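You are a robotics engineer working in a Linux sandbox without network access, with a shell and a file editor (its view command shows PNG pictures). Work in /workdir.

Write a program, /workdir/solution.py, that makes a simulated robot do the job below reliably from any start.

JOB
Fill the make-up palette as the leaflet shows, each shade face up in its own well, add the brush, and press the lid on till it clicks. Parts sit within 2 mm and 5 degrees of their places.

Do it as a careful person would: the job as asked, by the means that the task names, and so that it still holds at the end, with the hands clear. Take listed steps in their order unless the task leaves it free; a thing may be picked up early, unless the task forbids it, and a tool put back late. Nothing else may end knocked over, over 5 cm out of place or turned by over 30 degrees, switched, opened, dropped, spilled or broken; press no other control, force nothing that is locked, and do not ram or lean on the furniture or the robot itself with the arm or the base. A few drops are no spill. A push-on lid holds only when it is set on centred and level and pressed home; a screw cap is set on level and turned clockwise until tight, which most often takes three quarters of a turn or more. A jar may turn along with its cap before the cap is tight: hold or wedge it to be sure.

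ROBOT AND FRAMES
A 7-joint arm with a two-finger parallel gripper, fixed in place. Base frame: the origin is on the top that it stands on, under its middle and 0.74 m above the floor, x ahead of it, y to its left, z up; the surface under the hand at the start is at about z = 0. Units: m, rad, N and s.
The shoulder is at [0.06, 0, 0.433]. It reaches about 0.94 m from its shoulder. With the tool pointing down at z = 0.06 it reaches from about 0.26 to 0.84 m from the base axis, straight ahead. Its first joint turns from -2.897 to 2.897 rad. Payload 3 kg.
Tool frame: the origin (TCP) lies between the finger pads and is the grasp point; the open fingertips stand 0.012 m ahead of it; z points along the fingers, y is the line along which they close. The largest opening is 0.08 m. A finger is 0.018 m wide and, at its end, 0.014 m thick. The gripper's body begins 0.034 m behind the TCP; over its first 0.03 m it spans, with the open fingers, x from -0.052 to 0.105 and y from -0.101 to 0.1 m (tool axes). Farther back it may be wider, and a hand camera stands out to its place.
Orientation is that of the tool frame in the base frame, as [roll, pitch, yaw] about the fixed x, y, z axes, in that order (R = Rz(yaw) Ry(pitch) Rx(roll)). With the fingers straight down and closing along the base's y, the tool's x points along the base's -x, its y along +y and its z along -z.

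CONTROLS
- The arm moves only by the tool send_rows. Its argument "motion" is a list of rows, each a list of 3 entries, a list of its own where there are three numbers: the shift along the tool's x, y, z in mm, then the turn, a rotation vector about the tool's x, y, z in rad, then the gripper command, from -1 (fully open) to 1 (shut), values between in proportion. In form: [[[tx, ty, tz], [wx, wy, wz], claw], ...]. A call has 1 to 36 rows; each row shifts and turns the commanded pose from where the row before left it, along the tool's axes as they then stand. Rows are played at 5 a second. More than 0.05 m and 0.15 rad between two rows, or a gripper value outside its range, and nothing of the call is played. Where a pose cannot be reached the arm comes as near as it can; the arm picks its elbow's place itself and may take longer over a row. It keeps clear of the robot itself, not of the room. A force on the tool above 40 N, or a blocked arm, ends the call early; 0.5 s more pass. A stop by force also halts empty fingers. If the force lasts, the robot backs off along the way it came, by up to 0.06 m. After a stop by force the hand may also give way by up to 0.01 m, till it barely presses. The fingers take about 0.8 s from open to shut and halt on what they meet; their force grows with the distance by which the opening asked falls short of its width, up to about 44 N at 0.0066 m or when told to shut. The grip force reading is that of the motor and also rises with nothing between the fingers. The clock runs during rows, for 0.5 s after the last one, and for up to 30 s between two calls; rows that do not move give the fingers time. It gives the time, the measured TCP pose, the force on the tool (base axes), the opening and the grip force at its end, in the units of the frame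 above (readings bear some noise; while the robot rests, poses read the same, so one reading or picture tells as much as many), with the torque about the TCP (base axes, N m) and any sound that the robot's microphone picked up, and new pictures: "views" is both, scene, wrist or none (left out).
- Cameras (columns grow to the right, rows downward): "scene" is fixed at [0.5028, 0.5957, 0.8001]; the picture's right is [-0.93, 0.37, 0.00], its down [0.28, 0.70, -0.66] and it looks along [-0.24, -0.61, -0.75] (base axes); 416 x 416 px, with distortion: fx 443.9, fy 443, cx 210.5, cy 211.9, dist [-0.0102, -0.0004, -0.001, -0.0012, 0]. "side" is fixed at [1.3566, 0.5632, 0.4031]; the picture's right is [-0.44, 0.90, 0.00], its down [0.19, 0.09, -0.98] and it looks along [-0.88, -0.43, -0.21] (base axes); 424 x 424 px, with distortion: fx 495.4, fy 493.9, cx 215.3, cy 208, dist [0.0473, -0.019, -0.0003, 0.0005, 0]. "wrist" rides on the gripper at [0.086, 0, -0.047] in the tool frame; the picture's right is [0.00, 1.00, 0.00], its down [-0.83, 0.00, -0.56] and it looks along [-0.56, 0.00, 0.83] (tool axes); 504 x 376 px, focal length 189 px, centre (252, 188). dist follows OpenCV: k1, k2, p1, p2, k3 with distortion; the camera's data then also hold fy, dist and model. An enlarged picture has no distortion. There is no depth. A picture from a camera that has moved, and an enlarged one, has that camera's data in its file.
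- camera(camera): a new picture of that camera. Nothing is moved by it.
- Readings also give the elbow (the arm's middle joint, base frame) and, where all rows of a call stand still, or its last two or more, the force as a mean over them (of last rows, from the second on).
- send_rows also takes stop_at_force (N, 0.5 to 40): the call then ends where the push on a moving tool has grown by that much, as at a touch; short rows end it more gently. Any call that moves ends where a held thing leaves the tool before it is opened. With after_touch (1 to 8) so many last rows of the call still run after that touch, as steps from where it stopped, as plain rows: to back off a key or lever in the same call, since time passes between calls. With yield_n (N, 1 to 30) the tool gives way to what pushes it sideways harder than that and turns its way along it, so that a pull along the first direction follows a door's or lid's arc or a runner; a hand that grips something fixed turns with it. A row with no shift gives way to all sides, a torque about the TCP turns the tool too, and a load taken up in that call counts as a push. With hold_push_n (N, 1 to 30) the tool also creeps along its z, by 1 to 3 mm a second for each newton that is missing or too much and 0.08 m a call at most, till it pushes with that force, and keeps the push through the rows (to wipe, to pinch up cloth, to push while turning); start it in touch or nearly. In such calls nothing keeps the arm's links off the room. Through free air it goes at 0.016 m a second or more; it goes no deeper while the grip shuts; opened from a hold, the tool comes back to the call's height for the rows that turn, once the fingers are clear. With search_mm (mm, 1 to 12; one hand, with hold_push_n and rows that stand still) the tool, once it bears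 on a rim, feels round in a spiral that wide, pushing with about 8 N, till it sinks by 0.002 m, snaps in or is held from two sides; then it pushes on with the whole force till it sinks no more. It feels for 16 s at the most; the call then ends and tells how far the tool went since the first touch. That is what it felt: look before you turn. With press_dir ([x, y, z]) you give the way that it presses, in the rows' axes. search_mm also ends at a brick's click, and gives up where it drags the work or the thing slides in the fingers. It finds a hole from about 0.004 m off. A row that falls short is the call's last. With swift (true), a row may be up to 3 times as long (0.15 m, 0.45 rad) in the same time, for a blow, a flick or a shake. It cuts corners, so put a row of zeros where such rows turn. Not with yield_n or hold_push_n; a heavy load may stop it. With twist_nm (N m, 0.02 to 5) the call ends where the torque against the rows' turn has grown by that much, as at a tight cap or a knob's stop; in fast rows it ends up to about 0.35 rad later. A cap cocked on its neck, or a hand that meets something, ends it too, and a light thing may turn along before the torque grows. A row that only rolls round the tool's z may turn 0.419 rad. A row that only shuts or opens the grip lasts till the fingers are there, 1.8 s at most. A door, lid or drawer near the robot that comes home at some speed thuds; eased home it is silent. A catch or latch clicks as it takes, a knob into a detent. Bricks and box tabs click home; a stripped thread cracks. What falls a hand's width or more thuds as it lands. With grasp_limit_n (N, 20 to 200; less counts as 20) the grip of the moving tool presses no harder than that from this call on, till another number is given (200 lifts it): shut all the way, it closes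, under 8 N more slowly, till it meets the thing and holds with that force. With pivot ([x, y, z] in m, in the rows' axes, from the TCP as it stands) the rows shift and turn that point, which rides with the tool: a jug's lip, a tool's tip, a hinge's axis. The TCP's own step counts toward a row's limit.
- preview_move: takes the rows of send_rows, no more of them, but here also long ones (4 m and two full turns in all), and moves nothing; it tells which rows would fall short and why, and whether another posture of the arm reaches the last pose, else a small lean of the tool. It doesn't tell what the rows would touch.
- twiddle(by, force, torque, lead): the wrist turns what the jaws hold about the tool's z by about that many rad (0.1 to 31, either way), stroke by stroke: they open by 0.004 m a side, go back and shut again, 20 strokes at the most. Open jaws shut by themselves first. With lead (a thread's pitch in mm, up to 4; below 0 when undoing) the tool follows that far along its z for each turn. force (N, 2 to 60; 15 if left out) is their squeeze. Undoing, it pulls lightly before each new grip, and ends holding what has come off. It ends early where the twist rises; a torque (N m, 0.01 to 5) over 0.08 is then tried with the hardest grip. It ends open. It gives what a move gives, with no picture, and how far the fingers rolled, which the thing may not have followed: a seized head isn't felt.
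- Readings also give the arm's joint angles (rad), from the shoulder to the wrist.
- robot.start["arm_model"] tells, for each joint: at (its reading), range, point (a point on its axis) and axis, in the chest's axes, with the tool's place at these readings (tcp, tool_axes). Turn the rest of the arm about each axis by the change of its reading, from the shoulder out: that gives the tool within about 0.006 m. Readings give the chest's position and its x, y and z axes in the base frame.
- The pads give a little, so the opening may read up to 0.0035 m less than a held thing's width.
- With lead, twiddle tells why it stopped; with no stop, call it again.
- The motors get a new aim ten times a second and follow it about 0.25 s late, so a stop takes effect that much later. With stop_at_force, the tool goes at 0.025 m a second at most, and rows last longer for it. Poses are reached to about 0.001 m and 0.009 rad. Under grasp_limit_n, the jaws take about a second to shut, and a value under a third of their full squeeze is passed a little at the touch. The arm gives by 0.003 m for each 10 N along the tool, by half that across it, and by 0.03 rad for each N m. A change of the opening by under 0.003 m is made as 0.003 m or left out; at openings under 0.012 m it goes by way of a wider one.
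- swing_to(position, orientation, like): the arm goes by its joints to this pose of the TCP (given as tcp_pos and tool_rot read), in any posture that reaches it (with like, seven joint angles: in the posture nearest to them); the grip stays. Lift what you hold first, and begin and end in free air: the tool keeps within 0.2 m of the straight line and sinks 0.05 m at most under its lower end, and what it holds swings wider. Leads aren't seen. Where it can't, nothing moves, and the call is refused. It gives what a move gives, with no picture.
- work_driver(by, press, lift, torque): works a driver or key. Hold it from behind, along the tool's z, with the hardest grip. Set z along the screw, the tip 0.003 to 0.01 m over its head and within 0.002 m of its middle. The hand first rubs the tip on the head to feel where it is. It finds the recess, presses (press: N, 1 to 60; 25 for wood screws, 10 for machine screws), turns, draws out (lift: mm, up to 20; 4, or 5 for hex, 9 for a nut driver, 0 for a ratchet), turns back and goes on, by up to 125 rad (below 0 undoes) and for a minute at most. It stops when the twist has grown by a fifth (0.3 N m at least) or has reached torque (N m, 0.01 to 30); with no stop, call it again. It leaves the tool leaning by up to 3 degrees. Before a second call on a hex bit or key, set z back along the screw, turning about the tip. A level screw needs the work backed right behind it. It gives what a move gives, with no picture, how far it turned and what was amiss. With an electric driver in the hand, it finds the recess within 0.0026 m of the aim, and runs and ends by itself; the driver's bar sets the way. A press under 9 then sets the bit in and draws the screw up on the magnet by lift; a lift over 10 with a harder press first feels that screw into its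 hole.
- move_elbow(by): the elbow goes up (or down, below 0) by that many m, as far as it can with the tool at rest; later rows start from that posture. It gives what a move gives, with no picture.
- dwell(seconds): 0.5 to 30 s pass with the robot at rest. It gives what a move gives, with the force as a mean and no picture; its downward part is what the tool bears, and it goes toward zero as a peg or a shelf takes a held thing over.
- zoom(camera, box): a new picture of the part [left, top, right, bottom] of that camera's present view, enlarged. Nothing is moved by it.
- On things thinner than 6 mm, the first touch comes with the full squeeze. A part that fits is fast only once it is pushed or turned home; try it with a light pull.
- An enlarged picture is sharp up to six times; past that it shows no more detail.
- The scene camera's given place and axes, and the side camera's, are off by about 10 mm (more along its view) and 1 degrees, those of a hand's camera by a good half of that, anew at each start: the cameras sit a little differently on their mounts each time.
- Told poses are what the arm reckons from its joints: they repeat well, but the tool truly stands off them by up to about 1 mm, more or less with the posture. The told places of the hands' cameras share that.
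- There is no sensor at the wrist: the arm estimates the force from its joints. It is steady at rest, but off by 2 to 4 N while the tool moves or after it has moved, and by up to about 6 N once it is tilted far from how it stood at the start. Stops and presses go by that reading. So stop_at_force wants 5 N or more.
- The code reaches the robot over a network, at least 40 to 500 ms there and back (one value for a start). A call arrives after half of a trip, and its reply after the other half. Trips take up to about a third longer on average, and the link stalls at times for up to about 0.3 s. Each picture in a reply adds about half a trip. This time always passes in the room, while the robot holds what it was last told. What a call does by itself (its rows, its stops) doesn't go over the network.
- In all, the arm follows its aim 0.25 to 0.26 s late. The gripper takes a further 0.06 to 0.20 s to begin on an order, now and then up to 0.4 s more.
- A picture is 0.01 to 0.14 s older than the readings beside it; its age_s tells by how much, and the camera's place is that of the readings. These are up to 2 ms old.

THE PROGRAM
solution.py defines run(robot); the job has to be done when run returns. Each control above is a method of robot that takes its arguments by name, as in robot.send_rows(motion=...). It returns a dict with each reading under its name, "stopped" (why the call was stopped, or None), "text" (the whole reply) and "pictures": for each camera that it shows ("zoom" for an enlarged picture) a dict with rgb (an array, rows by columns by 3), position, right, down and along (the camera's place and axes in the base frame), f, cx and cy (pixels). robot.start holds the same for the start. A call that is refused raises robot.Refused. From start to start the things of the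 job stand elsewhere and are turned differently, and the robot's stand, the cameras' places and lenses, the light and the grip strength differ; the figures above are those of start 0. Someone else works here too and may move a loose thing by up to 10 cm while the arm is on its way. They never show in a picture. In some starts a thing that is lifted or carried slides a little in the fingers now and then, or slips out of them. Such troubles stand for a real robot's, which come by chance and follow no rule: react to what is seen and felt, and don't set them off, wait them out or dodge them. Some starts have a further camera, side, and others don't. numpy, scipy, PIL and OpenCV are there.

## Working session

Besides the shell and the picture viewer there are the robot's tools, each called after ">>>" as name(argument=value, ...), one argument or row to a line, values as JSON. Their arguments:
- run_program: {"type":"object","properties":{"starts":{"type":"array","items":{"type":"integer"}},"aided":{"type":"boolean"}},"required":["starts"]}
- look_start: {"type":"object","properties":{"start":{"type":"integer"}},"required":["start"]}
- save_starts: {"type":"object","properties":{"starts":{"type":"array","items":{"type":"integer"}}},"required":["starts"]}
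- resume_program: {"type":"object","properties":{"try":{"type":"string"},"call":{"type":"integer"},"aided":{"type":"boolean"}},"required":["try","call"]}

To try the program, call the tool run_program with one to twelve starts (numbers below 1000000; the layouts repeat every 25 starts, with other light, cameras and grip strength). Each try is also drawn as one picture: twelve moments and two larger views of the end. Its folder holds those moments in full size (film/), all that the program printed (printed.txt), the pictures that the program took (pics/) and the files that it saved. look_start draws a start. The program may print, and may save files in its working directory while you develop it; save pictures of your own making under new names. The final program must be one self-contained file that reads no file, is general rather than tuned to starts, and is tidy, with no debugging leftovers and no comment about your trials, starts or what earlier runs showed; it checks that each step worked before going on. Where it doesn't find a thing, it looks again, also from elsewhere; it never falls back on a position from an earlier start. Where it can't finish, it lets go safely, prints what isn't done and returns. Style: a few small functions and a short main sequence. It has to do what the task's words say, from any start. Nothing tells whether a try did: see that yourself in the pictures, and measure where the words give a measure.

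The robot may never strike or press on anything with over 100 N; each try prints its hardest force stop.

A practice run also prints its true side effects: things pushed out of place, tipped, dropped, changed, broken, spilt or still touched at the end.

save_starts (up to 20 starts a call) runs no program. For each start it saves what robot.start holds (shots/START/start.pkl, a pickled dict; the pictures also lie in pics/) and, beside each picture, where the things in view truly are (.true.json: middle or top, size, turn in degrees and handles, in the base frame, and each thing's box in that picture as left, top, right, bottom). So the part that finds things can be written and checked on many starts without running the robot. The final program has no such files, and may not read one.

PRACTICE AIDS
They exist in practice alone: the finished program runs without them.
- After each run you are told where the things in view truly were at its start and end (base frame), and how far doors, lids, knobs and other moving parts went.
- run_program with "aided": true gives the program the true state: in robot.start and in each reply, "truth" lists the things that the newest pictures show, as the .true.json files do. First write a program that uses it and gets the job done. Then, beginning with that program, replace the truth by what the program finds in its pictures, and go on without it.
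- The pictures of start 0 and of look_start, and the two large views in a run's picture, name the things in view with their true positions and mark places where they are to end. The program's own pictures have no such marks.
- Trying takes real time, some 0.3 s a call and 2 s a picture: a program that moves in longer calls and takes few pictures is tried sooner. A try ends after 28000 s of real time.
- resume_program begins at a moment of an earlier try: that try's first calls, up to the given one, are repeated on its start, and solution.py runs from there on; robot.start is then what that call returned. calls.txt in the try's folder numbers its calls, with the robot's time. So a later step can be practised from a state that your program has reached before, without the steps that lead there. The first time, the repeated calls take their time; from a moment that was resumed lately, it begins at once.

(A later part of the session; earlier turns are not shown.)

```bash
cd /workdir; cat src/d_room.py src/e_case.py src/f_find.py
```

```text
# ---------------------------------------------------------------- moving clear of things

FIXTURES = [
    box((-2, 2), (-2, 2), (-1, 0)),
    box(BOARD[:2], BOARD[2:], (0, BOARD_TOP)),
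    box(CASE[:2], CASE[2:], (0, CASE_TOP)),
    box((-0.0705, 0.0705), (-0.0815, 0.0815), (0, 0.026)),
    box((-0.1245, 0.1245), (-0.045, 0.045), (0, 0.026)),
    box((-0.039, -0.031), (0.126, 0.153), (0, 0.026)),
    box((0.031, 0.039), (0.126, 0.153), (0, 0.026)),
]
LEAFLET = Pose(np.array([0, 0.226, 0]), turn([0.95, 0, 0])) * box((-0.3, 0.26), (0, 0.335), (-0.1, 0))
CLUTTER = [box((-1, -0.435), (-0.16, 0.1), (0, 0.03)), box((-1, -0.48), (-0.16, 0.1), (0, 0.07))]
ROBOT = [box((-0.2, 0.153), (-0.132, 0.132), (0.065, 0.1)), Pose(np.array([0.06, 0, 0.35])) * disc(0.1, 0.25),
         disc(0.12, 0.065)]

# The hand's body, its camera and its flange, with a margin.
HAND_BODY = np.vstack([
    block((-0.021, 0.021), (-0.103, 0.103), (-0.0325, -0.0325), 0.015),
    block((-0.033, 0.033), (-0.103, 0.103), (-0.1, -0.055), 0.024),
    block((-0.0535, -0.04), (-0.02, 0.02), (-0.098, -0.056), 0.021),
    block((0.04, 0.1065), (-0.02, 0.02), (-0.07, -0.036), 0.021),
    *[ring(0.053, z, 16)[0] for z in (-0.11, -0.15, -0.2)],
])


def fingers(opening, margin=0.0):
    """The pads and the links behind them, in the tool frame."""
    return [box((-wide - margin, wide + margin), (side * (opening / 2 - margin), side * (opening / 2 + thick + margin)),
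                (back, front + margin))
            for side in (-1, 1) for wide, thick, back, front in ((0.009, 0.014, -0.006, FINGERTIP),
                                                                 (0.011, 0.026, -0.034, -0.006))]


def points_of(solids, gap):
    return np.vstack([solid.pose(block(*np.c_[-solid.half, solid.half], gap)) for solid in solids])


@cache
def hand_points(opening):
    return np.vstack([points_of(fingers(opening), 0.008), HAND_BODY])


class Room:
    """The arm, the parts that are known and what else stands in the way."""

    def __init__(self, robot):
        self.arm, self.parts, self.case_colour = Arm(robot), [], None
        self.held = None  # the part in the hand, with its pose in the tool frame
        self.failed = []  # tool poses that did not work

    def named(self, name):
        return next((part for part in self.parts if part.name == name), None)

    def solids(self, without=None):
        return [*FIXTURES, LEAFLET, *CLUTTER, *[self.arm.base * solid for solid in ROBOT],
                *[solid for part in self.parts if part is not without for solid in part.solids]]

    def screens(self):
        """The fixed things that may hide a part."""
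        return [*[Pose(-0.003 * UP) * solid for solid in FIXTURES[1:3]], LEAFLET,
                *[self.arm.base * solid for solid in ROBOT]]

    def wrist(self, tool):
        """About where the arm's last bend lies."""
        along = tool.R[:, 2]
        top = tool.p - 0.207 * along
        toward_elbow = (self.arm.base(SHOULDER) - top) / 2 + 0.25 * UP
        return top + 0.088 * unit(toward_elbow - toward_elbow @ along * along)

    def strain(self, tool):
        """How awkward a pose is for the arm, from 0 to infinite."""
        shoulder, wrist = self.arm.base(SHOULDER), self.wrist(tool)
        outward = tool.p - 0.207 * tool.R[:, 2] - shoulder
        near, far = np.hypot(*outward[:2]), np.linalg.norm(wrist - shoulder)
        twist = abs(wrap(heading(tool.R[:, 1]) - heading(outward) - 0.75 * np.pi))
        if near < 0.185 or far > 0.71 or twist > 2.7 or wrist[2] < 0.12:
            return np.inf
        return 4 * max(0.27 - near, 0) + 30 * max(0.205 - near, 0) + 6 * max(far - 0.66, 0) + 0.3 * max(twist - 1.8, 0) + 0.01 * twist

    def clearance(self, tool, points, solids, enough=-np.inf):
        """How far these points of the tool and the wrist stay from the solids, up to 0.02 m."""
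        points, least = tool(points), LEAFLET.distance(self.wrist(tool)) - 0.1
        for solid in solids:
            if least > enough and np.abs(tool.p - solid.pose.p).max() < 0.2 + 2 * solid.half.max():
                least = min(least, solid.distance(points).min())
        return min(least, 0.02)

    def clear_route(self, goal, onward):
        """The poses of a way to goal that the arm can take with what it holds and go on from, or None."""
        points = hand_points(self.arm.opening)
        if self.held:
            points = np.vstack([points, points_of(self.held.solids, 0.02)])
        solids = self.solids()
        needed = min(0.015, *[self.clearance(end, points, solids) - 0.003 for end in (self.arm.pose, goal)])
        for height in (0.11, 0.17, 0.24, 0.32):
            route = self.arm.route(goal, height)
            if all(self.clearance(pose, points, solids) > needed for pose in route):
                return route if self.arm.can_follow([*route, *onward]) else None
        return None

    def visit(self, goals, onward=()):
        """Goes to the first of the goals that the arm can reach; tells whether there was one."""
        self.arm.raise_elbow()
        for goal in goals[:12]:
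            route = self.clear_route(goal, onward)
            log('   visit', goal.p, 'ok' if route else 'no')
            if route:
                stopped = self.arm.follow(route)
                if stopped:
                    raise Trouble(f"the arm was stopped on its way: {stopped}")
                return True
        return False

    def picture(self, at, span):
        """A picture of about that height round a point, knowing what the hand and the robot hide."""
        arm = self.arm
        zoom = arm.lens["rgb"].shape[0] / arm.lens["f"] * np.linalg.norm(at - arm.pose(arm.mount.p)) / span
        picture = arm.picture(at, np.clip(zoom, 1, 6))
        picture.in_the_way = [arm.pose * solid for solid in fingers(arm.opening, 0.002)] + self.screens()
        return picture

    def look(self, at, distance, span, cost):
        """A picture of a point from where cost, a function of the direction to the camera, is least."""
        arm, views = self.arm, []
        points, solids, around = hand_points(arm.opening), self.solids(), at + ring(0.02, count=12)[0]
        for yaw, pitch in product(np.radians(range(0, 360, 20)), (-0.4, -0.2, 0.0, 0.3, 0.55)):
            axes = tool_axes(yaw, pitch)
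            tool = Pose(at - axes @ arm.mount(distance * UP), axes)
            eye = tool(arm.mount.p)
            price = self.strain(tool) + cost(unit(eye - at)) + 0.06 * np.linalg.norm(turn_between(arm.pose.R, axes))
            if price < np.inf and self.clearance(tool, points, solids) > 0.015:
                hidden = np.any([solid.hides(around, eye) for solid in self.screens()], axis=0).mean()
                views.append((price + 3 * hidden, tool))
        if not self.visit([tool for _, tool in sorted(views, key=lambda view: view[0])]):
            raise Trouble("the camera could not be brought to a view")
        return self.picture(at, span)


def angle(a, b):
    return np.arccos(np.clip(a @ b, -1, 1))


def from_overhead(direction):
    return angle(direction, UP)


# ---------------------------------------------------------------- finding the case

def case_outline(names=PLAN):
    """The rims of these wells, about the middle of the case's top."""
    return fixed_outline(*[(points - CASE_TOP * UP, -out) for points, out in map(well_rim, names)])


def log_colour(picture, points):
    """The logarithms of red / green, blue / green and green at these points."""
    red, green, blue = np.log(np.median(picture.colours(picture.project(points)), axis=0) + 8)
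    return np.array([red - green, blue - green, green])


def calibrate(arm, pictures):
    """Fits the case's pose and the camera's mount to pictures of the wells from several sides.

    Gives the colour of the case, or None if too few of the pictures show it."""
    outline, top = case_outline(), Pose(CASE_TOP * UP)
    points, views, colours = outline(None)[0][::5], [], []
    guesses = [Pose(top(lift * UP), axes) for lift in np.arange(-0.024, 0.025, 0.004)
               for axes in lying((0,), (), range(-5, 6))]
    for picture in pictures:
        _, rough = best_matches([picture], outline, guesses, 0.04, 0.0015)[0]
        case, support = fit([picture], outline, rough, [0.01] * 3 + [0.03] * 3, (0.003, 0.003, 0.002, 0.001, 0.001))
        log('view', _, support, case.p)
        if support > 0.6:
            told = arm.base.inverse * picture.camera * arm.mount_error.inverse
            views.append((picture, told, picture.project(case(points))))
            colours.append(log_colour(picture, case(frame(0.11, 0.066)[0])))
    if len(views) < 3:
        return None

    def corrected(x):
        return Pose(np.array([x[0], x[1], 0]), turn(x[2] * UP)) * arm.base, Pose(x[3:6], turn(x[6:9]))

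    def misses(x):
        base, error = corrected(x)
        out = [picture.project(top(points), (base * told * error).moved(own[:3], own[3:])) - pixels
               for (picture, told, pixels), own in zip(views, x[9:].reshape(-1, 6))]
        return np.r_[np.ravel(out) / 0.3, x / spread]

    spread = np.r_[[0.1] * 3, [0.01] * 3, [0.015] * 3, ([0.0004] * 3 + [0.001] * 3) * len(views)]
    arm.base, arm.mount_error = corrected(least_squares(misses, 0 * spread, x_scale=1e-3).x)
    log('calib', arm.mount_error.p * 1e3)
    return np.mean(colours, axis=0)


def find_case(room):
    """Finds the case, makes its frame the arm's frame and calibrates the hand's camera on it."""
    arm, middle = room.arm, CASE_TOP * UP
    arm.go(arm.pose.moved(0.04 * UP))
    for bearing in (0.0, 0.8, -0.8, 1.5, -1.5):
        arm.base = Pose(np.zeros(3))
        arm.follow(arm.route(from_polar([bearing, 0.36, 0.36, 0, 0, 0.4]), 0.34))
        guesses = [Pose(turn(bearing * UP) @ [0.35, 0, CASE_TOP], axes) for axes in lying((0,), (), range(0, 360, 3))]
        score, case = best_matches([arm.picture()], case_outline(), guesses, 0.45, 0.003)[0]
        log('spot', score, case.p, heading(case.R[:, 0]))
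        if score < 0.3:
            continue
        arm.base = case.moved(-middle).inverse
        outward = heading(-arm.base(SHOULDER))
        sides = [turn((outward + yaw) * UP) @ unit(np.array([0.5, 0, 1])) for yaw in (-1.7, -0.6, 0.6, 1.7)]
        pictures = [room.look(middle, 0.27, 0.3, lambda direction: 3 * angle(direction, side)) for side in sides]
        room.case_colour = calibrate(arm, pictures)
        if room.case_colour is not None:
            return
    raise Trouble("the case was not found")


# ---------------------------------------------------------------- finding the parts

WORK_AREA = box((-0.43, 0.43), (-0.21, 0.215), (-1, 1))
SURVEY = [np.array([x, y, BOARD_TOP]) for k, x in enumerate(np.linspace(0.34, -0.34, 5))
          for y in (0.115, -0.095)[::(-1) ** k]]


def ground(at):
    """The height of what lies under a point."""
    return max(solid.reach(UP) for solid in FIXTURES[:3] if solid.distance(at * [1, 1, 0]) <= 0)


def visible_end(picture, pose):
    """1 if the camera looks straight at a part's face, -1 if at its bottom."""
    return unit(pose.inverse(picture.camera.p))[2]


def chamfer_score(picture, pose):
    """How clearly the end of a pan that is in view has the chamfer of a bottom: over 1.5 if it has."""
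    eye = pose.inverse(picture.camera.p)
    end, around = np.sign(eye[2]) * UP, heading(eye) + np.linspace(-0.8, 0.8, 40)
    out, depths = np.c_[np.cos(around), np.sin(around), 0 * around], np.arange(-0.002, 0.005, 0.0001)

    def edge(radius, height):
        points = radius * out + (height - depths)[:, None, None] * end
        above, below = (picture.colours(picture.project(pose(points + d * end))) for d in (0.0003, -0.0003))
        return np.linalg.norm(above - below, axis=2).mean(1)

    both, wall = np.array([edge(0.0141, 0.006), edge(0.015, 0.004)]), depths > 0.002
    return both[:, ~wall].min(0).max() ** 2 / both[:, ~wall].max() / np.median(both[1, wall])


def shade(room, kind, picture, pose):
    """The name that fits the colour of a part's end that is in view, "grey" or None."""
    end = np.sign(visible_end(picture, pose)) * kind.half[2]
    if kind is BRUSH:
        patch = block((0.02, 0.032), (-0.004, 0.004), (0.004, 0.004), 0.002)
    else:
        patch = np.vstack([ring(kind.half[1] * share, end, 12)[0] for share in (0.25, 0.5, 0.7)])
    patch = pose(patch)[picture.shows(pose(patch))]
    if not len(patch):
        return None
    colour = log_colour(picture, patch) - room.case_colour
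    shades = {**kind.shades, "white": PAN.shades["white"]}
    name = min(shades, key=lambda name: np.linalg.norm(colour[:2] - shades[name]))
    log('   shade', name, colour)
    if np.linalg.norm(colour[:2] - shades[name]) > 0.3:
        return None
    if name in ("white", "black"):
        around = log_colour(picture, pose(ring(0.02, end)[0])) - room.case_colour
        log('   dark', colour[2] - around[2])
        return "black" if colour[2] - around[2] < -0.4 else "grey"
    return name


def turned_over(pose):
    return Pose(pose.p, pose.R @ turn(np.pi * AHEAD))


def settled(kind, pose):
    """The pose without a turn that means nothing, and flat on its ground if it nearly is so."""
    axes = pose.R
    if kind is PAN:
        axes = turn(heading(axes[:, 2]) * UP) @ turn(pose.tilt * LEFT)
    if kind is BRUSH:
        side = unit(np.cross(UP, axes[:, 0]))
        axes = np.c_[axes[:, 0], side, np.cross(axes[:, 0], side)]
    normal = np.sign(axes[2, 2]) * UP
    flat = turn(tipping(axes[:, 2], normal)) @ axes
    height = ground(pose.p) + kind.rise(flat)
    if angle(axes[:, 2], normal) * kind.span < 0.005 and abs(pose.p[2] - height) < 0.003:
        return Pose(np.array([*pose.p[:2], height]), flat)
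    return Pose(pose.p, axes)


def best_fit(kind, pictures, at, reach):
    """The pose that fits the pictures best, of all the ways in which a part may lie near a point."""
    pictures = [kind.shown_in(picture) for picture in pictures]
    pixel, step = pictures[0].project(at), max(kind.span / 130, 0.001)
    grounds = {ground(at + offset) for offset in ring(0.03, count=8)[0]}
    guesses = [Pose(pictures[0].on_plane(pixel, z + kind.rise(axes)), axes) for axes in kind.lies for z in grounds]
    spread = [0.004] * 3 + [0.15] * 3
    fits = [fit(pictures, kind.outline, pose, spread, np.array([3, 3, 2, 1, 0.7]) * step)
            for _, pose in best_matches(pictures, kind.outline, guesses, reach, step, count=6)]
    return max(fits, key=lambda found: found[1])


def inspect(room, kind, at, reach=0.025):
    """Looks closely at a point, from two sides where one is not enough. Gives the part there, or None."""
    distance, span = 0.14 + 0.5 * kind.span, kind.span + 2 * reach
    first = room.look(at, distance, span, lambda direction: abs(from_overhead(direction) - 0.45))
    pose, support = best_fit(kind, [first], at, reach)
    log('  inspect', list(kind.shades)[0], at, '->', pose.p, np.degrees(pose.tilt), support)
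    if support < 0.25:
        return None
    name = shade(room, kind, first, pose)
    if kind is PAN and support > 0.65 and name not in (None, "grey") and settled(kind, pose).tilt == 0:
        return Part(kind, settled(kind, pose), name)

    def sideways(direction):
        slant = np.arccos(abs(direction @ pose.R[:, 2]))
        return abs(slant - (0.87 if kind is PAN else 0.5)) + max(0.9 - angle(direction, unit(first.camera.p - pose.p)), 0)

    second = room.look(pose.p, distance, kind.span + 0.025, sideways)
    pose, support = best_fit(kind, [first, second], pose.p, 0.008)
    log('     2nd', pose.p, np.degrees(pose.tilt), support)
    if support < 0.3:
        return None
    squarest = max(first, second, key=lambda picture: abs(visible_end(picture, pose)))
    name, showing = shade(room, kind, squarest, pose), squarest
    if name == "grey" and kind is PAN:
        showing = second if abs(visible_end(second, pose)) > 0.3 else first
        log('     chamfer', chamfer_score(first, pose), chamfer_score(second, pose), visible_end(first, pose), visible_end(second, pose))
        name = "white" if chamfer_score(showing, pose) < 1.5 else "grey"
    if name is None or (name not in kind.shades and kind is not PAN):
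        return None
    if kind in (PAN, BLUSHER) and (visible_end(showing, pose) > 0) != (name in kind.shades):
        pose = turned_over(pose)
    return Part(kind, settled(kind, pose), name if name in kind.shades else None)


def likely_spots(room, kind, picture, at):
    """The points near at where a picture may show a part of that kind, each with its score."""
    picture = copy(kind.shown_in(picture))
    picture.in_the_way = [*picture.in_the_way, *FIXTURES[2:5],
                          *[solid for part in room.parts for solid in part.solids]]
    lies = lying((0, 50, 90), range(0, 360, 30)) if kind is PAN else kind.lies
    height = BOARD_TOP + kind.rise(np.eye(3)) - (0.006 if kind is PAN else 0)
    step = max(kind.span / 130, 0.0012)
    scores, pose_at = match(picture, kind.outline, [Pose(np.array([*at[:2], height]), axes) for axes in lies], 0.15, step)
    best = scores.max(0)
    peaks = np.argwhere((best == maximum_filter(best, int(0.7 * kind.span / step))) & (best > 0.25))
    spots = [(best[row, column], pose_at(0, row, column).p) for row, column in peaks]
    return [(score, spot) for score, spot in spots if WORK_AREA.distance(spot) < 0]


def missing(room, kind):
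    return len(kind.shades) - sum(part.kind is kind for part in room.parts)


def add(room, part):
    """Notes a part in place of what was known under its name or at its place."""
    room.parts = [other for other in room.parts if not (other.kind is part.kind and (
        part.name and other.name == part.name or np.linalg.norm(other.pose.p - part.pose.p) < 0.01))] + [part]
    log('FOUND', part.name, part.pose.p, np.degrees(part.pose.tilt), np.degrees(heading(part.pose.R[:, 0])))


def find_at(room, kind, at, reach=0.025):
    """Notes and gives the part that lies at a point, if there is one and the camera can get there."""
    try:
        part = inspect(room, kind, at, reach)
    except Trouble as why:
        log('   no look', why)
        return None
    if part:
        add(room, part)
    return part


def search(room, centres, side=UP):
    """Takes wide pictures of these points from that side and inspects what may be a missing part."""
    pictures = [room.look(at, 0.33, 0.31, lambda direction: angle(direction, side)) for at in centres]
    for kind in (kind for kind in KINDS if missing(room, kind) > 0):
        spots = [spot for picture, at in zip(pictures, centres) for spot in likely_spots(room, kind, picture, at)]
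        tried, misses = [], 0
        for score, spot in sorted(spots, key=lambda spot: -spot[0]):
            if missing(room, kind) <= 0 or misses > 3:
                break
            known = [solid.distance(spot) - 0.012 for part in room.parts for solid in part.solids]
            if min(known + [np.linalg.norm(spot - other) - 0.02 for other in tried], default=1) > 0:
                log(' spot', score, spot)
                tried.append(spot)
                misses += not find_at(room, kind, spot)


def search_everywhere(room):
    """Surveys the work place, from one side after another while a part is missing."""
    for side in (UP, unit(UP - 0.7 * AHEAD), unit(UP + 0.7 * AHEAD), unit(UP + 0.7 * LEFT)):
        if any(missing(room, kind) > 0 for kind in KINDS):
            search(room, SURVEY, side)
```

```bash
cd /workdir; cat src/g_plan.py src/h_steps.py src/dev.py
```

```text
# ---------------------------------------------------------------- choosing how to grip
# A hold is the pose of a part in the tool frame.

PAD = box((-0.009, 0.009), (-1, 1), (-0.006, FINGERTIP))
RELEASE = 0.005  # how much wider than a part the fingers open to leave it in its well


def cheapest(*options):
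    return min(options, key=lambda option: option[0])


def backed(tool, distance):
    return tool.moved(-distance * tool.R[:, 2])


def free_height(kind, hold):
    """How far the fingertips stay above the bottom of the part that they hold."""
    side = kind.width(hold) / 2 + 0.014
    return hold.inverse(block((-0.009, 0.009), (-side, side), (FINGERTIP, FINGERTIP)))[:, 2].min() + kind.half[2]


def slant(hold):
    """The angle between the fingers and the way into the well."""
    return angle(hold.R[:, 2], -UP)


def fits_in(kind, hold):
    """Whether a part can go into its place in this hold."""
    square_on = kind.width(hold) < 2.2 * kind.half[1] and abs(hold.p[0]) < 0.018
    return square_on and slant(hold) < 0.55 and free_height(kind, hold) > 0.0018


def side_holds(kind):
    """The holds in which the pads cover enough of a part's sides, each with a cost."""
    height = np.linspace(-1, 1, 49)[:, None] * kind.half[2] * UP
    pitches = np.radians(range(-180, 180, 5) if kind in (PAN, BLUSHER) else range(-20, 45, 10))
    for (degrees, shift), pitch, aside, depth in product(kind.grips, pitches, (0, -0.004, 0.004, -0.007, 0.007),
                                                         (-0.001, 0.0, 0.001, 0.002, 0.003, 0.0045, 0.006, 0.008)):
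        axes = tool_axes(np.radians(degrees), pitch).T
        hold = Pose(np.array([aside, 0, FINGERTIP - depth]) - axes @ (shift * AHEAD), axes)
        cover = 2 * kind.half[2] * np.mean(PAD.distance(hold(height + shift * AHEAD)) < 0)
        flat_sides = kind in (BLUSHER, BRUSH) and degrees % 90 == 0
        well_inside = abs(aside) < 0.005 and depth > 0.005 * np.sin(pitch) ** 4 - 0.0011
        if cover >= kind.bite and (flat_sides or well_inside):
            cost = 120 * max(kind.bite + 0.0015 - cover, 0) + 10 * abs(shift) + 10 * abs(aside)
            if fits_in(kind, hold):
                yield cost + 0.3 * slant(hold) + 150 * max(0.005 - free_height(kind, hold), 0), hold
            else:
                yield cost + 1 + 30 * (0.008 - depth) + 20 * (kind.width(hold) - 2 * kind.half[1]), hold


@cache
def grips(kind):
    """All ways to take a part, the cheapest first: cost, opening, and the hold before and after closing."""
    found = [(cost + extra, min(kind.width(hold) + spare, 0.08), hold, hold)
             for cost, hold in side_holds(kind) for spare, extra in ((0.014, 0.0), (0.007, 0.15))]
    if kind is PAN:  # On its edge and with no room for a finger at its side, it is taken flat between the pads.
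        for side in (-1, 1):
            hold = Pose(0.016 * UP, turn(side * np.pi / 2 * AHEAD))
            found.append((3.0, 0.026, hold, hold))
    if kind is BRUSH:  # With no room for the hand across it, it is taken askew and swings round as the jaws shut.
        for yaw, skew, shift, pitch in product((0, np.pi), np.linspace(-1.1, 1.1, 12), np.linspace(-0.04, 0.032, 7), (0, 0.25)):
            centre = (0.009 + 0.005 * pitch) * UP - 0.012 * pitch * AHEAD
            askew, hold = (Pose(centre, tool_axes(yaw + a, pitch).T) * Pose(-shift * AHEAD) for a in (skew, 0))
            opening = (0.02 + (0.018 + 0.012 * pitch) * abs(np.sin(skew))) / np.cos(skew)
            found.append((2 + 0.5 * abs(skew) + 5 * abs(shift) + pitch, min(round(opening, 3), 0.08), askew, hold))
    return sorted(found, key=lambda grip: grip[0])


def best_tool(room, targets, hold, opening, solids, limit=np.inf):
    """The cheapest pose of the tool, with its cost, that has a part in this hold at one of the targets."""
    options, best, points, back = [], (limit, None), hand_points(opening), hold.inverse
    for cost, target in targets:
        tool = target * back
        if tool.R[2, 2] < -0.55 and abs(tool.R[2, 1]) < 0.5:
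            again = sum(np.linalg.norm(other.p - tool.p) < 0.01 and np.trace(other.R.T @ tool.R) > 2.85
                        for other in room.failed)
            options.append((cost + room.strain(tool) + 0.2 * angle(tool.R[:, 2], -UP) + abs(tool.R[2, 1]) + 2 * again, tool))
    for cost, tool in sorted(options, key=lambda option: option[0]):
        if cost >= best[0]:
            break
        gap = room.clearance(tool, points, solids, 0.0008)
        above = gap > 0.0008 and room.clearance(backed(tool, 0.03), points, solids)
        if above > 0.002:
            best = cheapest(best, (cost + 100 * max(0.004 - gap, 0) + 100 * max(0.006 - above, 0), tool))
    return best if best[1] else (np.inf, None)


@cache
def symmetries(kind):
    return [turn(np.radians(degrees) * UP) for degrees in kind.turns]


def alike(kind, pose):
    """The poses that a part cannot be told from, as targets."""
    return [(0.0, Pose(pose.p, pose.R @ axes)) for axes in symmetries(kind)]


def way_in(room, part, hold):
    """Cost and pose of the tool that holds a part as deep in its place as the fingers allow."""
    kind, goal = part.kind, part.goal
    if part.name is None or not fits_in(kind, hold):
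        return np.inf, None
    lowest = max(CASE_TOP + 0.0015 - free_height(kind, hold) + kind.half[2], kind.seat)
    targets = [(100 * lift, pose) for lift in ((0.0, 0.003) if kind is BRUSH else (0.0,))
               for _, pose in alike(kind, goal.moved((lowest + lift - kind.seat) * UP))]
    return best_tool(room, targets, hold, kind.width(hold) + RELEASE, room.solids(part))


def free_spots(room, part):
    """A few points on the board, well within reach, with much room around them."""
    spots = block((-0.32, 0.32), (-0.09, 0.17), (0.024, 0.024), 0.02)
    space = np.min([solid.distance(spots) for solid in room.solids(part)[2:]], axis=0)
    radius = np.linalg.norm((spots - room.arm.base(SHOULDER))[:, :2], axis=1)
    merit, chosen = np.minimum(space, 0.04 + part.kind.span) - 0.5 * np.maximum(np.abs(radius - 0.46) - 0.08, 0), []
    for _ in range(3):
        chosen.append(spots[merit.argmax()])
        merit[np.linalg.norm(spots - chosen[-1], axis=1) < 0.06] = -1
    return chosen


def landing_cost(kind, tilt):
    """How far from done a part is that is let go on the board at this tilt."""
    if tilt < (0.9 if kind is PAN else 0.4):
        return 1 + 0.6 * tilt
    if kind in (PAN, BLUSHER) and abs(tilt - np.pi / 2) < 0.28:
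        return 2.5 + abs(tilt - np.pi / 2)
    return 5.0 if tilt > 3 else np.inf


def way_down(room, part, hold, spots, limit=np.inf):
    """Cost and pose of the tool that sets a part on the board, so that it will lie nearer to face up."""
    kind, targets = part.kind, []
    for pitch in np.radians((-28, -25, -20, -10, 0, 10, 20, 30, 40, 45, 50, 55)):
        lying_so = Pose(np.zeros(3), tool_axes(0, pitch) @ hold.R)
        cost, height = landing_cost(kind, lying_so.tilt), BOARD_TOP + kind.rise(lying_so.R)
        if cost < limit:
            targets += [(cost, Pose(np.array([*spot[:2], height]), yaw @ lying_so.R))
                        for yaw in symmetries(PAN)[::3] for spot in spots]
    return best_tool(room, targets, hold, kind.width(hold) + 0.012, room.solids(part), limit)


def plan_grip(room, part):
    """The tool's pose, the opening and the hold with which a part is best taken."""
    kind, solids, spots, best = part.kind, room.solids(), free_spots(room, part), (np.inf, None)
    for cost, opening, before, hold in grips(kind):
        if cost + (not fits_in(kind, hold)) >= best[0]:
            continue
        taking, tool = best_tool(room, alike(kind, part.pose), before, opening, solids, best[0] - cost)
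        if tool and before is not hold:
            swept = [pose(block((-0.056, 0.056), (0, 0), (0, 0), 0.008)) for pose in straight(before, hold, 0.01)]
            tool = room.clearance(tool, np.vstack(swept), room.solids(part)) > 0.005 and tool
        if tool:
            onward = way_in(room, part, hold)[0]
            if onward == np.inf:
                onward = fits_in(kind, hold) + way_down(room, part, hold, spots, best[0] - cost - taking)[0]
            best = cheapest(best, (cost + taking + onward, (tool, opening, hold)))
    if best[1] is None:
        raise Trouble("no grip is free")
    log('  plan', part.name, 'cost', best[0], 'slant', np.degrees(slant(best[1][2])), 'hold', best[1][2].p * 1e3,
        'lean', np.degrees(angle(best[1][0].R[:, 2], -UP)), 'open', best[1][1], 'free', free_height(kind, best[1][2]) * 1e3)
    return best[1]


# ---------------------------------------------------------------- taking and placing

SQUEEZE = 25  # N
TOUCH = 7     # N


def level_fit(picture, outline, start, reach, turns=True):
    """Fits only the place of an outline on its level and, if it turns, its heading."""
    spread = [0.003, 0.003, 1e-6, 1e-6, 1e-6, 0.05 if turns else 1e-6]
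    return fit([picture], outline, start, spread, reach * np.array([1, 1, 0.6, 0.3, 0.2]))


def forget(room, part):
    room.parts = [other for other in room.parts if other is not part]


def check_before_gripping(room, part):
    """Looks at a part from just above the grip; gives its pose anew."""
    kind = part.kind
    picture = kind.shown_in(room.picture(part.pose.p, kind.span + 0.03))
    step = max(kind.span / 200, 0.0007)
    _, rough = best_matches([picture], kind.outline, [part.pose], 0.012, step)[0]
    pose, support = level_fit(picture, kind.outline, rough, 3 * step, kind is not PAN)
    log('   pregrasp', (pose.p - part.pose.p) * 1e3, turn_between(part.pose.R, pose.R), support)
    if support < 0.25 or np.linalg.norm(pose.p - part.pose.p) > 0.005:
        forget(room, part)
        find_at(room, kind, part.pose.p)
        raise Trouble("it was no longer where it had been seen")
    return pose


def take(room, part):
    """Grips a part and lifts it clear."""
    arm, kind = room.arm, part.kind
    tool, opening, hold = plan_grip(room, part)
    room.failed.append(tool)
    arm.set_jaws(opening)
    if not room.visit([backed(tool, 0.06)], onward=[tool]):
        raise Trouble("the grip was out of reach")
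    room.failed.pop()
    pose = check_before_gripping(room, part)
    tool, part.pose = pose * (part.pose.inverse * tool), pose
    stopped = (arm.go(backed(tool, 0.015), 0.01, stop_at_force=12) or arm.go(tool, 0.004, stop_at_force=TOUCH))
    log('   at grip', stopped, arm.pose.inverse(tool.p) * 1e3, turn_between(arm.pose.R, tool.R), np.array(arm.reply["contact_force"]))
    if np.linalg.norm(arm.pose.p - tool.p) > 0.0025:
        room.failed.append(tool)
        arm.go(backed(arm.pose, 0.06))
        forget(room, part)
        find_at(room, kind, part.pose.p)
        raise Trouble("the hand met something on its way down")
    hold = Pose(arm.pose.inverse(tool(hold.p)) * [1, 0, 1], hold.R)
    arm.set_jaws(0.0, grasp_limit_n=SQUEEZE)
    log('   shut', arm.opening, arm.reply["gripper_force"], kind.width(hold), np.array(arm.reply["contact_force"]), arm.pose.inverse(tool.p) * 1e3)
    forget(room, part)
    room.held = Part(kind, hold, part.name)
    TAG[0] = 'shut'; room.picture(arm.pose(hold.p), kind.span + 0.015)
    lifted = arm.pose.moved(0.008 * UP)
    arm.follow([*straight(arm.pose, lifted, 0.004), *straight(lifted, backed(lifted, 0.055), 0.015)])
    check_grip(room)


def check_grip(room):
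    held = room.held
    if not -0.006 < room.arm.opening - held.kind.width(held.pose) < 0.003:
        raise Trouble("it was not in the fingers")


def let_go(room, spare):
    """Opens the fingers and draws the hand back."""
    arm, held = room.arm, room.held
    arm.set_jaws(min(held.kind.width(held.pose) + spare, 0.08))
    log('   opened', arm.opening, np.array(arm.reply["contact_force"]))
    room.held = None
    lifted = arm.pose.moved(0.008 * UP)
    arm.follow([*straight(arm.pose, lifted, 0.004), *straight(lifted, backed(lifted, 0.055), 0.02)])


def set_down(room):
    """Sets the held part on a free spot of the board and looks how it has come to lie."""
    arm, held = room.arm, room.held
    for _ in range(4):
        _, tool = way_down(room, held, held.pose, free_spots(room, held))
        if tool and room.visit([tool.moved(0.03 * UP)], onward=[tool]):
            break
        room.failed += [tool] if tool else []
    else:
        raise Trouble("there was no room to set it down")
    arm.go(tool.moved(0.006 * UP), 0.008, stop_at_force=12)
    stopped = arm.go(tool.moved(-0.0005 * UP), 0.002, stop_at_force=TOUCH)
    log('   down', stopped, (arm.pose.p - tool.p) * 1e3, np.degrees((tool * held.pose).tilt), np.array(arm.reply["contact_force"]))
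    at = arm.pose(held.pose.p)
    let_go(room, 0.014)
    find_at(room, held.kind, at)


def seen_wells(room, picture):
    """How far the empty wells appear shifted from where they should be."""
    empty = [name for name in PLAN if not (room.named(name) and room.named(name).placed)]
    picture.in_the_way += [*[room.arm.pose * solid for solid in room.held.solids],
                           *[solid for part in room.parts for solid in part.solids]]
    top = Pose(CASE_TOP * UP)
    pose, support = fit([picture], case_outline(empty), top, [0.002] * 3 + [1e-6, 1e-6, 0.01], (0.0025, 0.002, 0.001, 0.0006, 0.0006))
    log('   wells', (pose.p - top.p) * 1e3, turn_between(top.R, pose.R), support)
    return pose * top.inverse


def insert(room):
    """Sets the held part into its well."""
    arm, held = room.arm, room.held
    kind = held.kind
    for _ in range(4):
        _, tool = way_in(room, held, held.pose)
        if tool and room.visit([tool.moved(0.03 * UP)], onward=[tool]):
            break
        room.failed += [tool] if tool else []
    else:
        raise Trouble("its well was out of reach")
    check_grip(room)
    TAG[0] = 'hover'
    picture = room.picture((arm.pose(held.pose.p) + held.goal.p) / 2, kind.span + 0.04)
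    seen, support = fit([picture.seen_from(arm.pose)], kind.outline, held.pose, [0.002] * 3 + [0.05] * 3, (0.002, 0.0015, 0.001, 0.0005, 0.0005))
    log('   in hand', (seen.p - held.pose.p) * 1e3, turn_between(held.pose.R, seen.R), support)
    shift = seen_wells(room, picture)
    tool = shift * tool
    arm.go(tool.moved(0.014 * UP), 0.008)
    log('   above', (arm.pose.p - tool.p) * 1e3, turn_between(arm.pose.R, tool.R))
    arm.go(tool.moved(0.006 * UP), 0.004)
    log('   above', (arm.pose.p - tool.p) * 1e3, turn_between(arm.pose.R, tool.R), np.array(arm.reply["contact_force"]))
    TAG[0] = 'above'; room.picture(arm.pose(held.pose.p), kind.span + 0.015)
    stopped = arm.go(tool, 0.0015, stop_at_force=TOUCH)
    log('   in', stopped, (arm.pose.p - tool.p) * 1e3, np.array(arm.reply["contact_force"]), arm.reply.get("sound"), 'bottom', (arm.pose(held.pose.p)[2] - kind.half[2] - CASE_TOP) * 1e3)
    let_go(room, RELEASE)
    TAG[0] = 'after'
    picture = room.picture(held.goal.p, kind.span + 0.02)
    pose, support = fit([picture], kind.outline, held.goal, [0.002] * 3 + [0.05] * 3, (0.003, 0.002, 0.001, 0.0005, 0.0005))
    log('   seated', (pose.p - held.goal.p) * 1e3, np.degrees(pose.tilt), support)
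    room.parts.append(Part(kind, held.goal, held.name, placed=True))


import pickle as _pk, time as _time
_LOG = open('log.txt', 'w')
def log(*a):
    print(*[np.round(v, 4).tolist() if isinstance(v, (np.ndarray, float, np.floating)) else v for v in a], file=_LOG, flush=True)
_n = [0]
TAG = ['']
TRUTH = {}
_pic = Arm.picture
def _picture(self, at=None, zoom=1.0):
    p = _pic(self, at, zoom)
    _n[0] += 1
    p.id = _n[0]
    _pk.dump(dict(rgb=p.rgb, f=p.f, cx=p.centre[0] + .5, cy=p.centre[1] + .5, cam=(p.camera.p, p.camera.R), base=(self.base.p, self.base.R),
                  tool=(self.pose.p, self.pose.R), mount=(self.mount.p, self.mount.R), opening=self.opening, at=at, tag=TAG[0],
                  truth=self.reply.get('truth'), joints=self.reply['joint angles']), open(f'p{_n[0]:03d}.pkl', 'wb'))
    log(f'  [pic {_n[0]}]', TAG[0], 't', self.reply['t'], 'cpu', round(_time.process_time(), 1))
    return p
Arm.picture = _picture
```

```bash
cd /workdir; cat tmp/off.py; cat tmp/main2.py; cat tmp/main3.py; cat tmp/pm.py
```

```text
import sys,glob,pickle,time,importlib.util,os
import numpy as np
from PIL import Image, ImageDraw
src=''.join(open(f).read() for f in sorted(glob.glob('/workdir/src/[a-z]_*.py')))
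exec(compile(src,'sol','exec'),globals())
def log(*a): print(*[np.round(v, 4).tolist() if isinstance(v, (np.ndarray, float,np.floating)) else v for v in a])
def load(d,i):
    if not os.path.isdir(d): d=sorted(glob.glob(f'/workdir/runs/{d}'))[-1]
    r=pickle.load(open(f'{d}/p{i:03d}.pkl','rb')); p=Picture(r,Pose(*r['cam'])); p.r=r; p.base=Pose(*r['base']); p.tool=Pose(*r['tool']); p.tag=r['tag']; return p
def draw(p,items,scale=1,crop=None):
    im=Image.fromarray(p.rgb).resize((int(504*scale),int(376*scale)),Image.BICUBIC); D=ImageDraw.Draw(im)
    for it in items:
        outline,pose,col=it[:3]
        pts=outline(pose.inverse(p.camera.p))[0]
        for u,v in (p.project(pose(pts))+.5)*scale: D.ellipse([u-.7,v-.7,u+.7,v+.7],fill=col)
        if len(it)>3: D.text(tuple((p.project(pose.p)+.5)*scale+[8,8]),it[3],fill=col)
    return im if crop is None else im.crop([int(c*scale) for c in crop])
def sheet(ims,cols,out='/workdir/tmp/m.png'):
    w=max(i.width for i in ims);h=max(i.height for i in ims)
    W=Image.new('RGB',(w*cols,h*((len(ims)+cols-1)//cols)))
    for k,i in enumerate(ims): W.paste(i,(w*(k%cols),h*(k//cols)))
    W.save(out)
def dataset(pat='009*'):
    for d in sorted(glob.glob(f'/workdir/runs/{pat}')):
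        T=pickle.load(open(d+'/truth.pkl','rb')); n=len(glob.glob(d+'/p[0-9]*.pkl'))
        yield d.split('/')[-1],T,[load(d,i) for i in range(1,n+1)]
def tpose(p,t): return p.base*Pose(np.array(t['centre']),turn(np.radians(t['yaw'])*UP))
def rectimg(p,pose,z,hx,hy,res):
    x,y=np.meshgrid(np.arange(-hx,hx,res),np.arange(hy,-hy,-res))
    uv=p.project(pose(np.dstack([x,y,0*x+z]))).astype(np.float32)
    return Image.fromarray(cv2.remap(p.rgb,uv,None,cv2.INTER_CUBIC))
import json
def truth0(start):
    T={}
    for f in glob.glob(f'/workdir/shots/{start%25}/pics/*.true.json'):
        for t in json.load(open(f))['things']: T[t['name']]=t
    return T

def recal(run,ids=(2,3,4,5,6,7,8),verbose=False):
    """returns all pictures of an old run with a fresh calibration"""
    outline=case_outline(); pts=outline(None)[0][::4]
    d=sorted(glob.glob(f'/workdir/runs/{run}'))[-1]; n=len(glob.glob(d+'/p[0-9]*.pkl'))
    P=[load(d,i) for i in range(1,n+1)]
    last=P[5]; M=Pose(*last.r['mount']); V=[]; B=last.base
    for p in P:
        p.camera=B*p.base.inverse*p.camera*Pose(*p.r['mount']).inverse*M; p.tool=B*p.base.inverse*p.tool; p.base=B
    for i in ids:
        p=P[i-1]; t=Pose(CASE_TOP*UP)
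        if p.shows(t(pts)).mean()<0.45: continue
        s,q=best_matches([p],outline,[t.moved(z*UP) for z in (0,0.003,0.006)],0.012,0.0015)[0]
        pose,sup=fit([p],outline,q,[0.01]*3+[0.1]*3,(0.003,0.003,0.002,0.001,0.001))
        if sup>0.8:
            ok=p.shows(pose(pts)); V.append((p,ok,p.project(pose(pts[ok]))))
    def res(x):
        case=Pose(np.array([x[0],x[1],CASE_TOP]),turn(x[2]*UP)); e=Pose(x[3:6],turn(x[6:9]))
        o=[(p.project(case(pts[ok]),(p.camera*e).moved(w[:3],w[3:]))-px).ravel()/.3 for (p,ok,px),w in zip(V,x[9:].reshape(-1,6))]
        return np.r_[np.concatenate(o),x[6:9]/.004,x[9:]/np.tile([.0004]*3+[.001]*3,len(V))]
    x=least_squares(res,np.zeros(9+6*len(V)),x_scale=1e-3).x
    F=Pose(np.array([x[0],x[1],0]),turn(x[2]*UP)).inverse; e=Pose(x[3:6],turn(x[6:9]))
    if verbose: print(run,len(V),(x[:9]*1e3).round(1))
    for p in P:
        p.camera=F*p.camera*e; p.tool=F*p.tool; p.base=F*p.base; p.mount=M*e
    return P
def recald():
    for run,(T,L) in pickle.load(open('/workdir/tmp/recal.pkl','rb')).items():
        P=[]
        for k,(rgb,f,c,cam,base,tag,tool) in enumerate(L):
            p=Picture(dict(rgb=rgb,f=f,cx=c[0]+.5,cy=c[1]+.5),Pose(*cam)); p.base=Pose(*base); p.tag=tag; p.tool=Pose(*tool); p.id=k+1; P.append(p)
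        yield run,T,P

def run(robot):
    room = Room(robot)
    find_case(room)
    TAG[0]='search'
    search_everywhere(room)
    for name in PLAN:
        for attempt in range(5):
            part = room.named(name) or room.named(None)
            log('==', name, part.name); TAG[0]=name
            try:
                take(room, part)
                if way_in(room, room.held, room.held.pose)[1]:
                    insert(room); break
                set_down(room)
            except Trouble as why:
                print(name, why)
                if room.held: return

def run(robot):
    room = Room(robot)
    T = {t['name']: t for t in robot.start['truth']}
    find_case(room)
    for t in room.arm.reply.get('truth') or []: T[t['name']] = t
    _pk.dump(T, open('truth.pkl', 'wb'))
    for name, t in T.items():
        if 'eyeshadow pan' in name and (name.startswith('white') or t['tilt'] > 80):
            at = room.arm.base(np.array(t['centre'])); TAG[0] = name
            room.look(at, 0.157, 0.084, lambda d: abs(from_overhead(d) - 0.45))
            seen = []
            for k in range(4):
                p = room.look(at, 0.13, 0.05, lambda d: 3 * abs(from_overhead(d) - 0.95) + sum(max(0.9 - angle(d, o), 0) for o in seen) * 2)
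                seen.append(unit(p.camera.p - at))
import sys,pickle,glob
from PIL import Image, ImageDraw
# pm.py out cols scale dir:ids ...
out,cols,scale=sys.argv[1],int(sys.argv[2]),float(sys.argv[3])
ims=[]
for a in sys.argv[4:]:
    d,ids=a.split(':'); d=sorted(glob.glob(f'/workdir/runs/{d}'))[-1]
    for r in ids.split(','):
        r=[int(v) for v in r.split('-')]
        for i in range(r[0],r[-1]+1):
            try: p=pickle.load(open(f'{d}/p{i:03d}.pkl','rb'))
            except FileNotFoundError: continue
            im=Image.fromarray(p['rgb']); im=im.resize((int(im.width*scale),int(im.height*scale)),Image.LANCZOS)
            ImageDraw.Draw(im).text((2,2),f"{d.split('/')[-1]} {i} {p['tag']}",fill='yellow'); ims.append(im)
w,h=ims[0].size
W=Image.new('RGB',(w*cols,h*((len(ims)+cols-1)//cols)))
for k,i in enumerate(ims): W.paste(i,(w*(k%cols),h*(k//cols)))
W.save(out)
```

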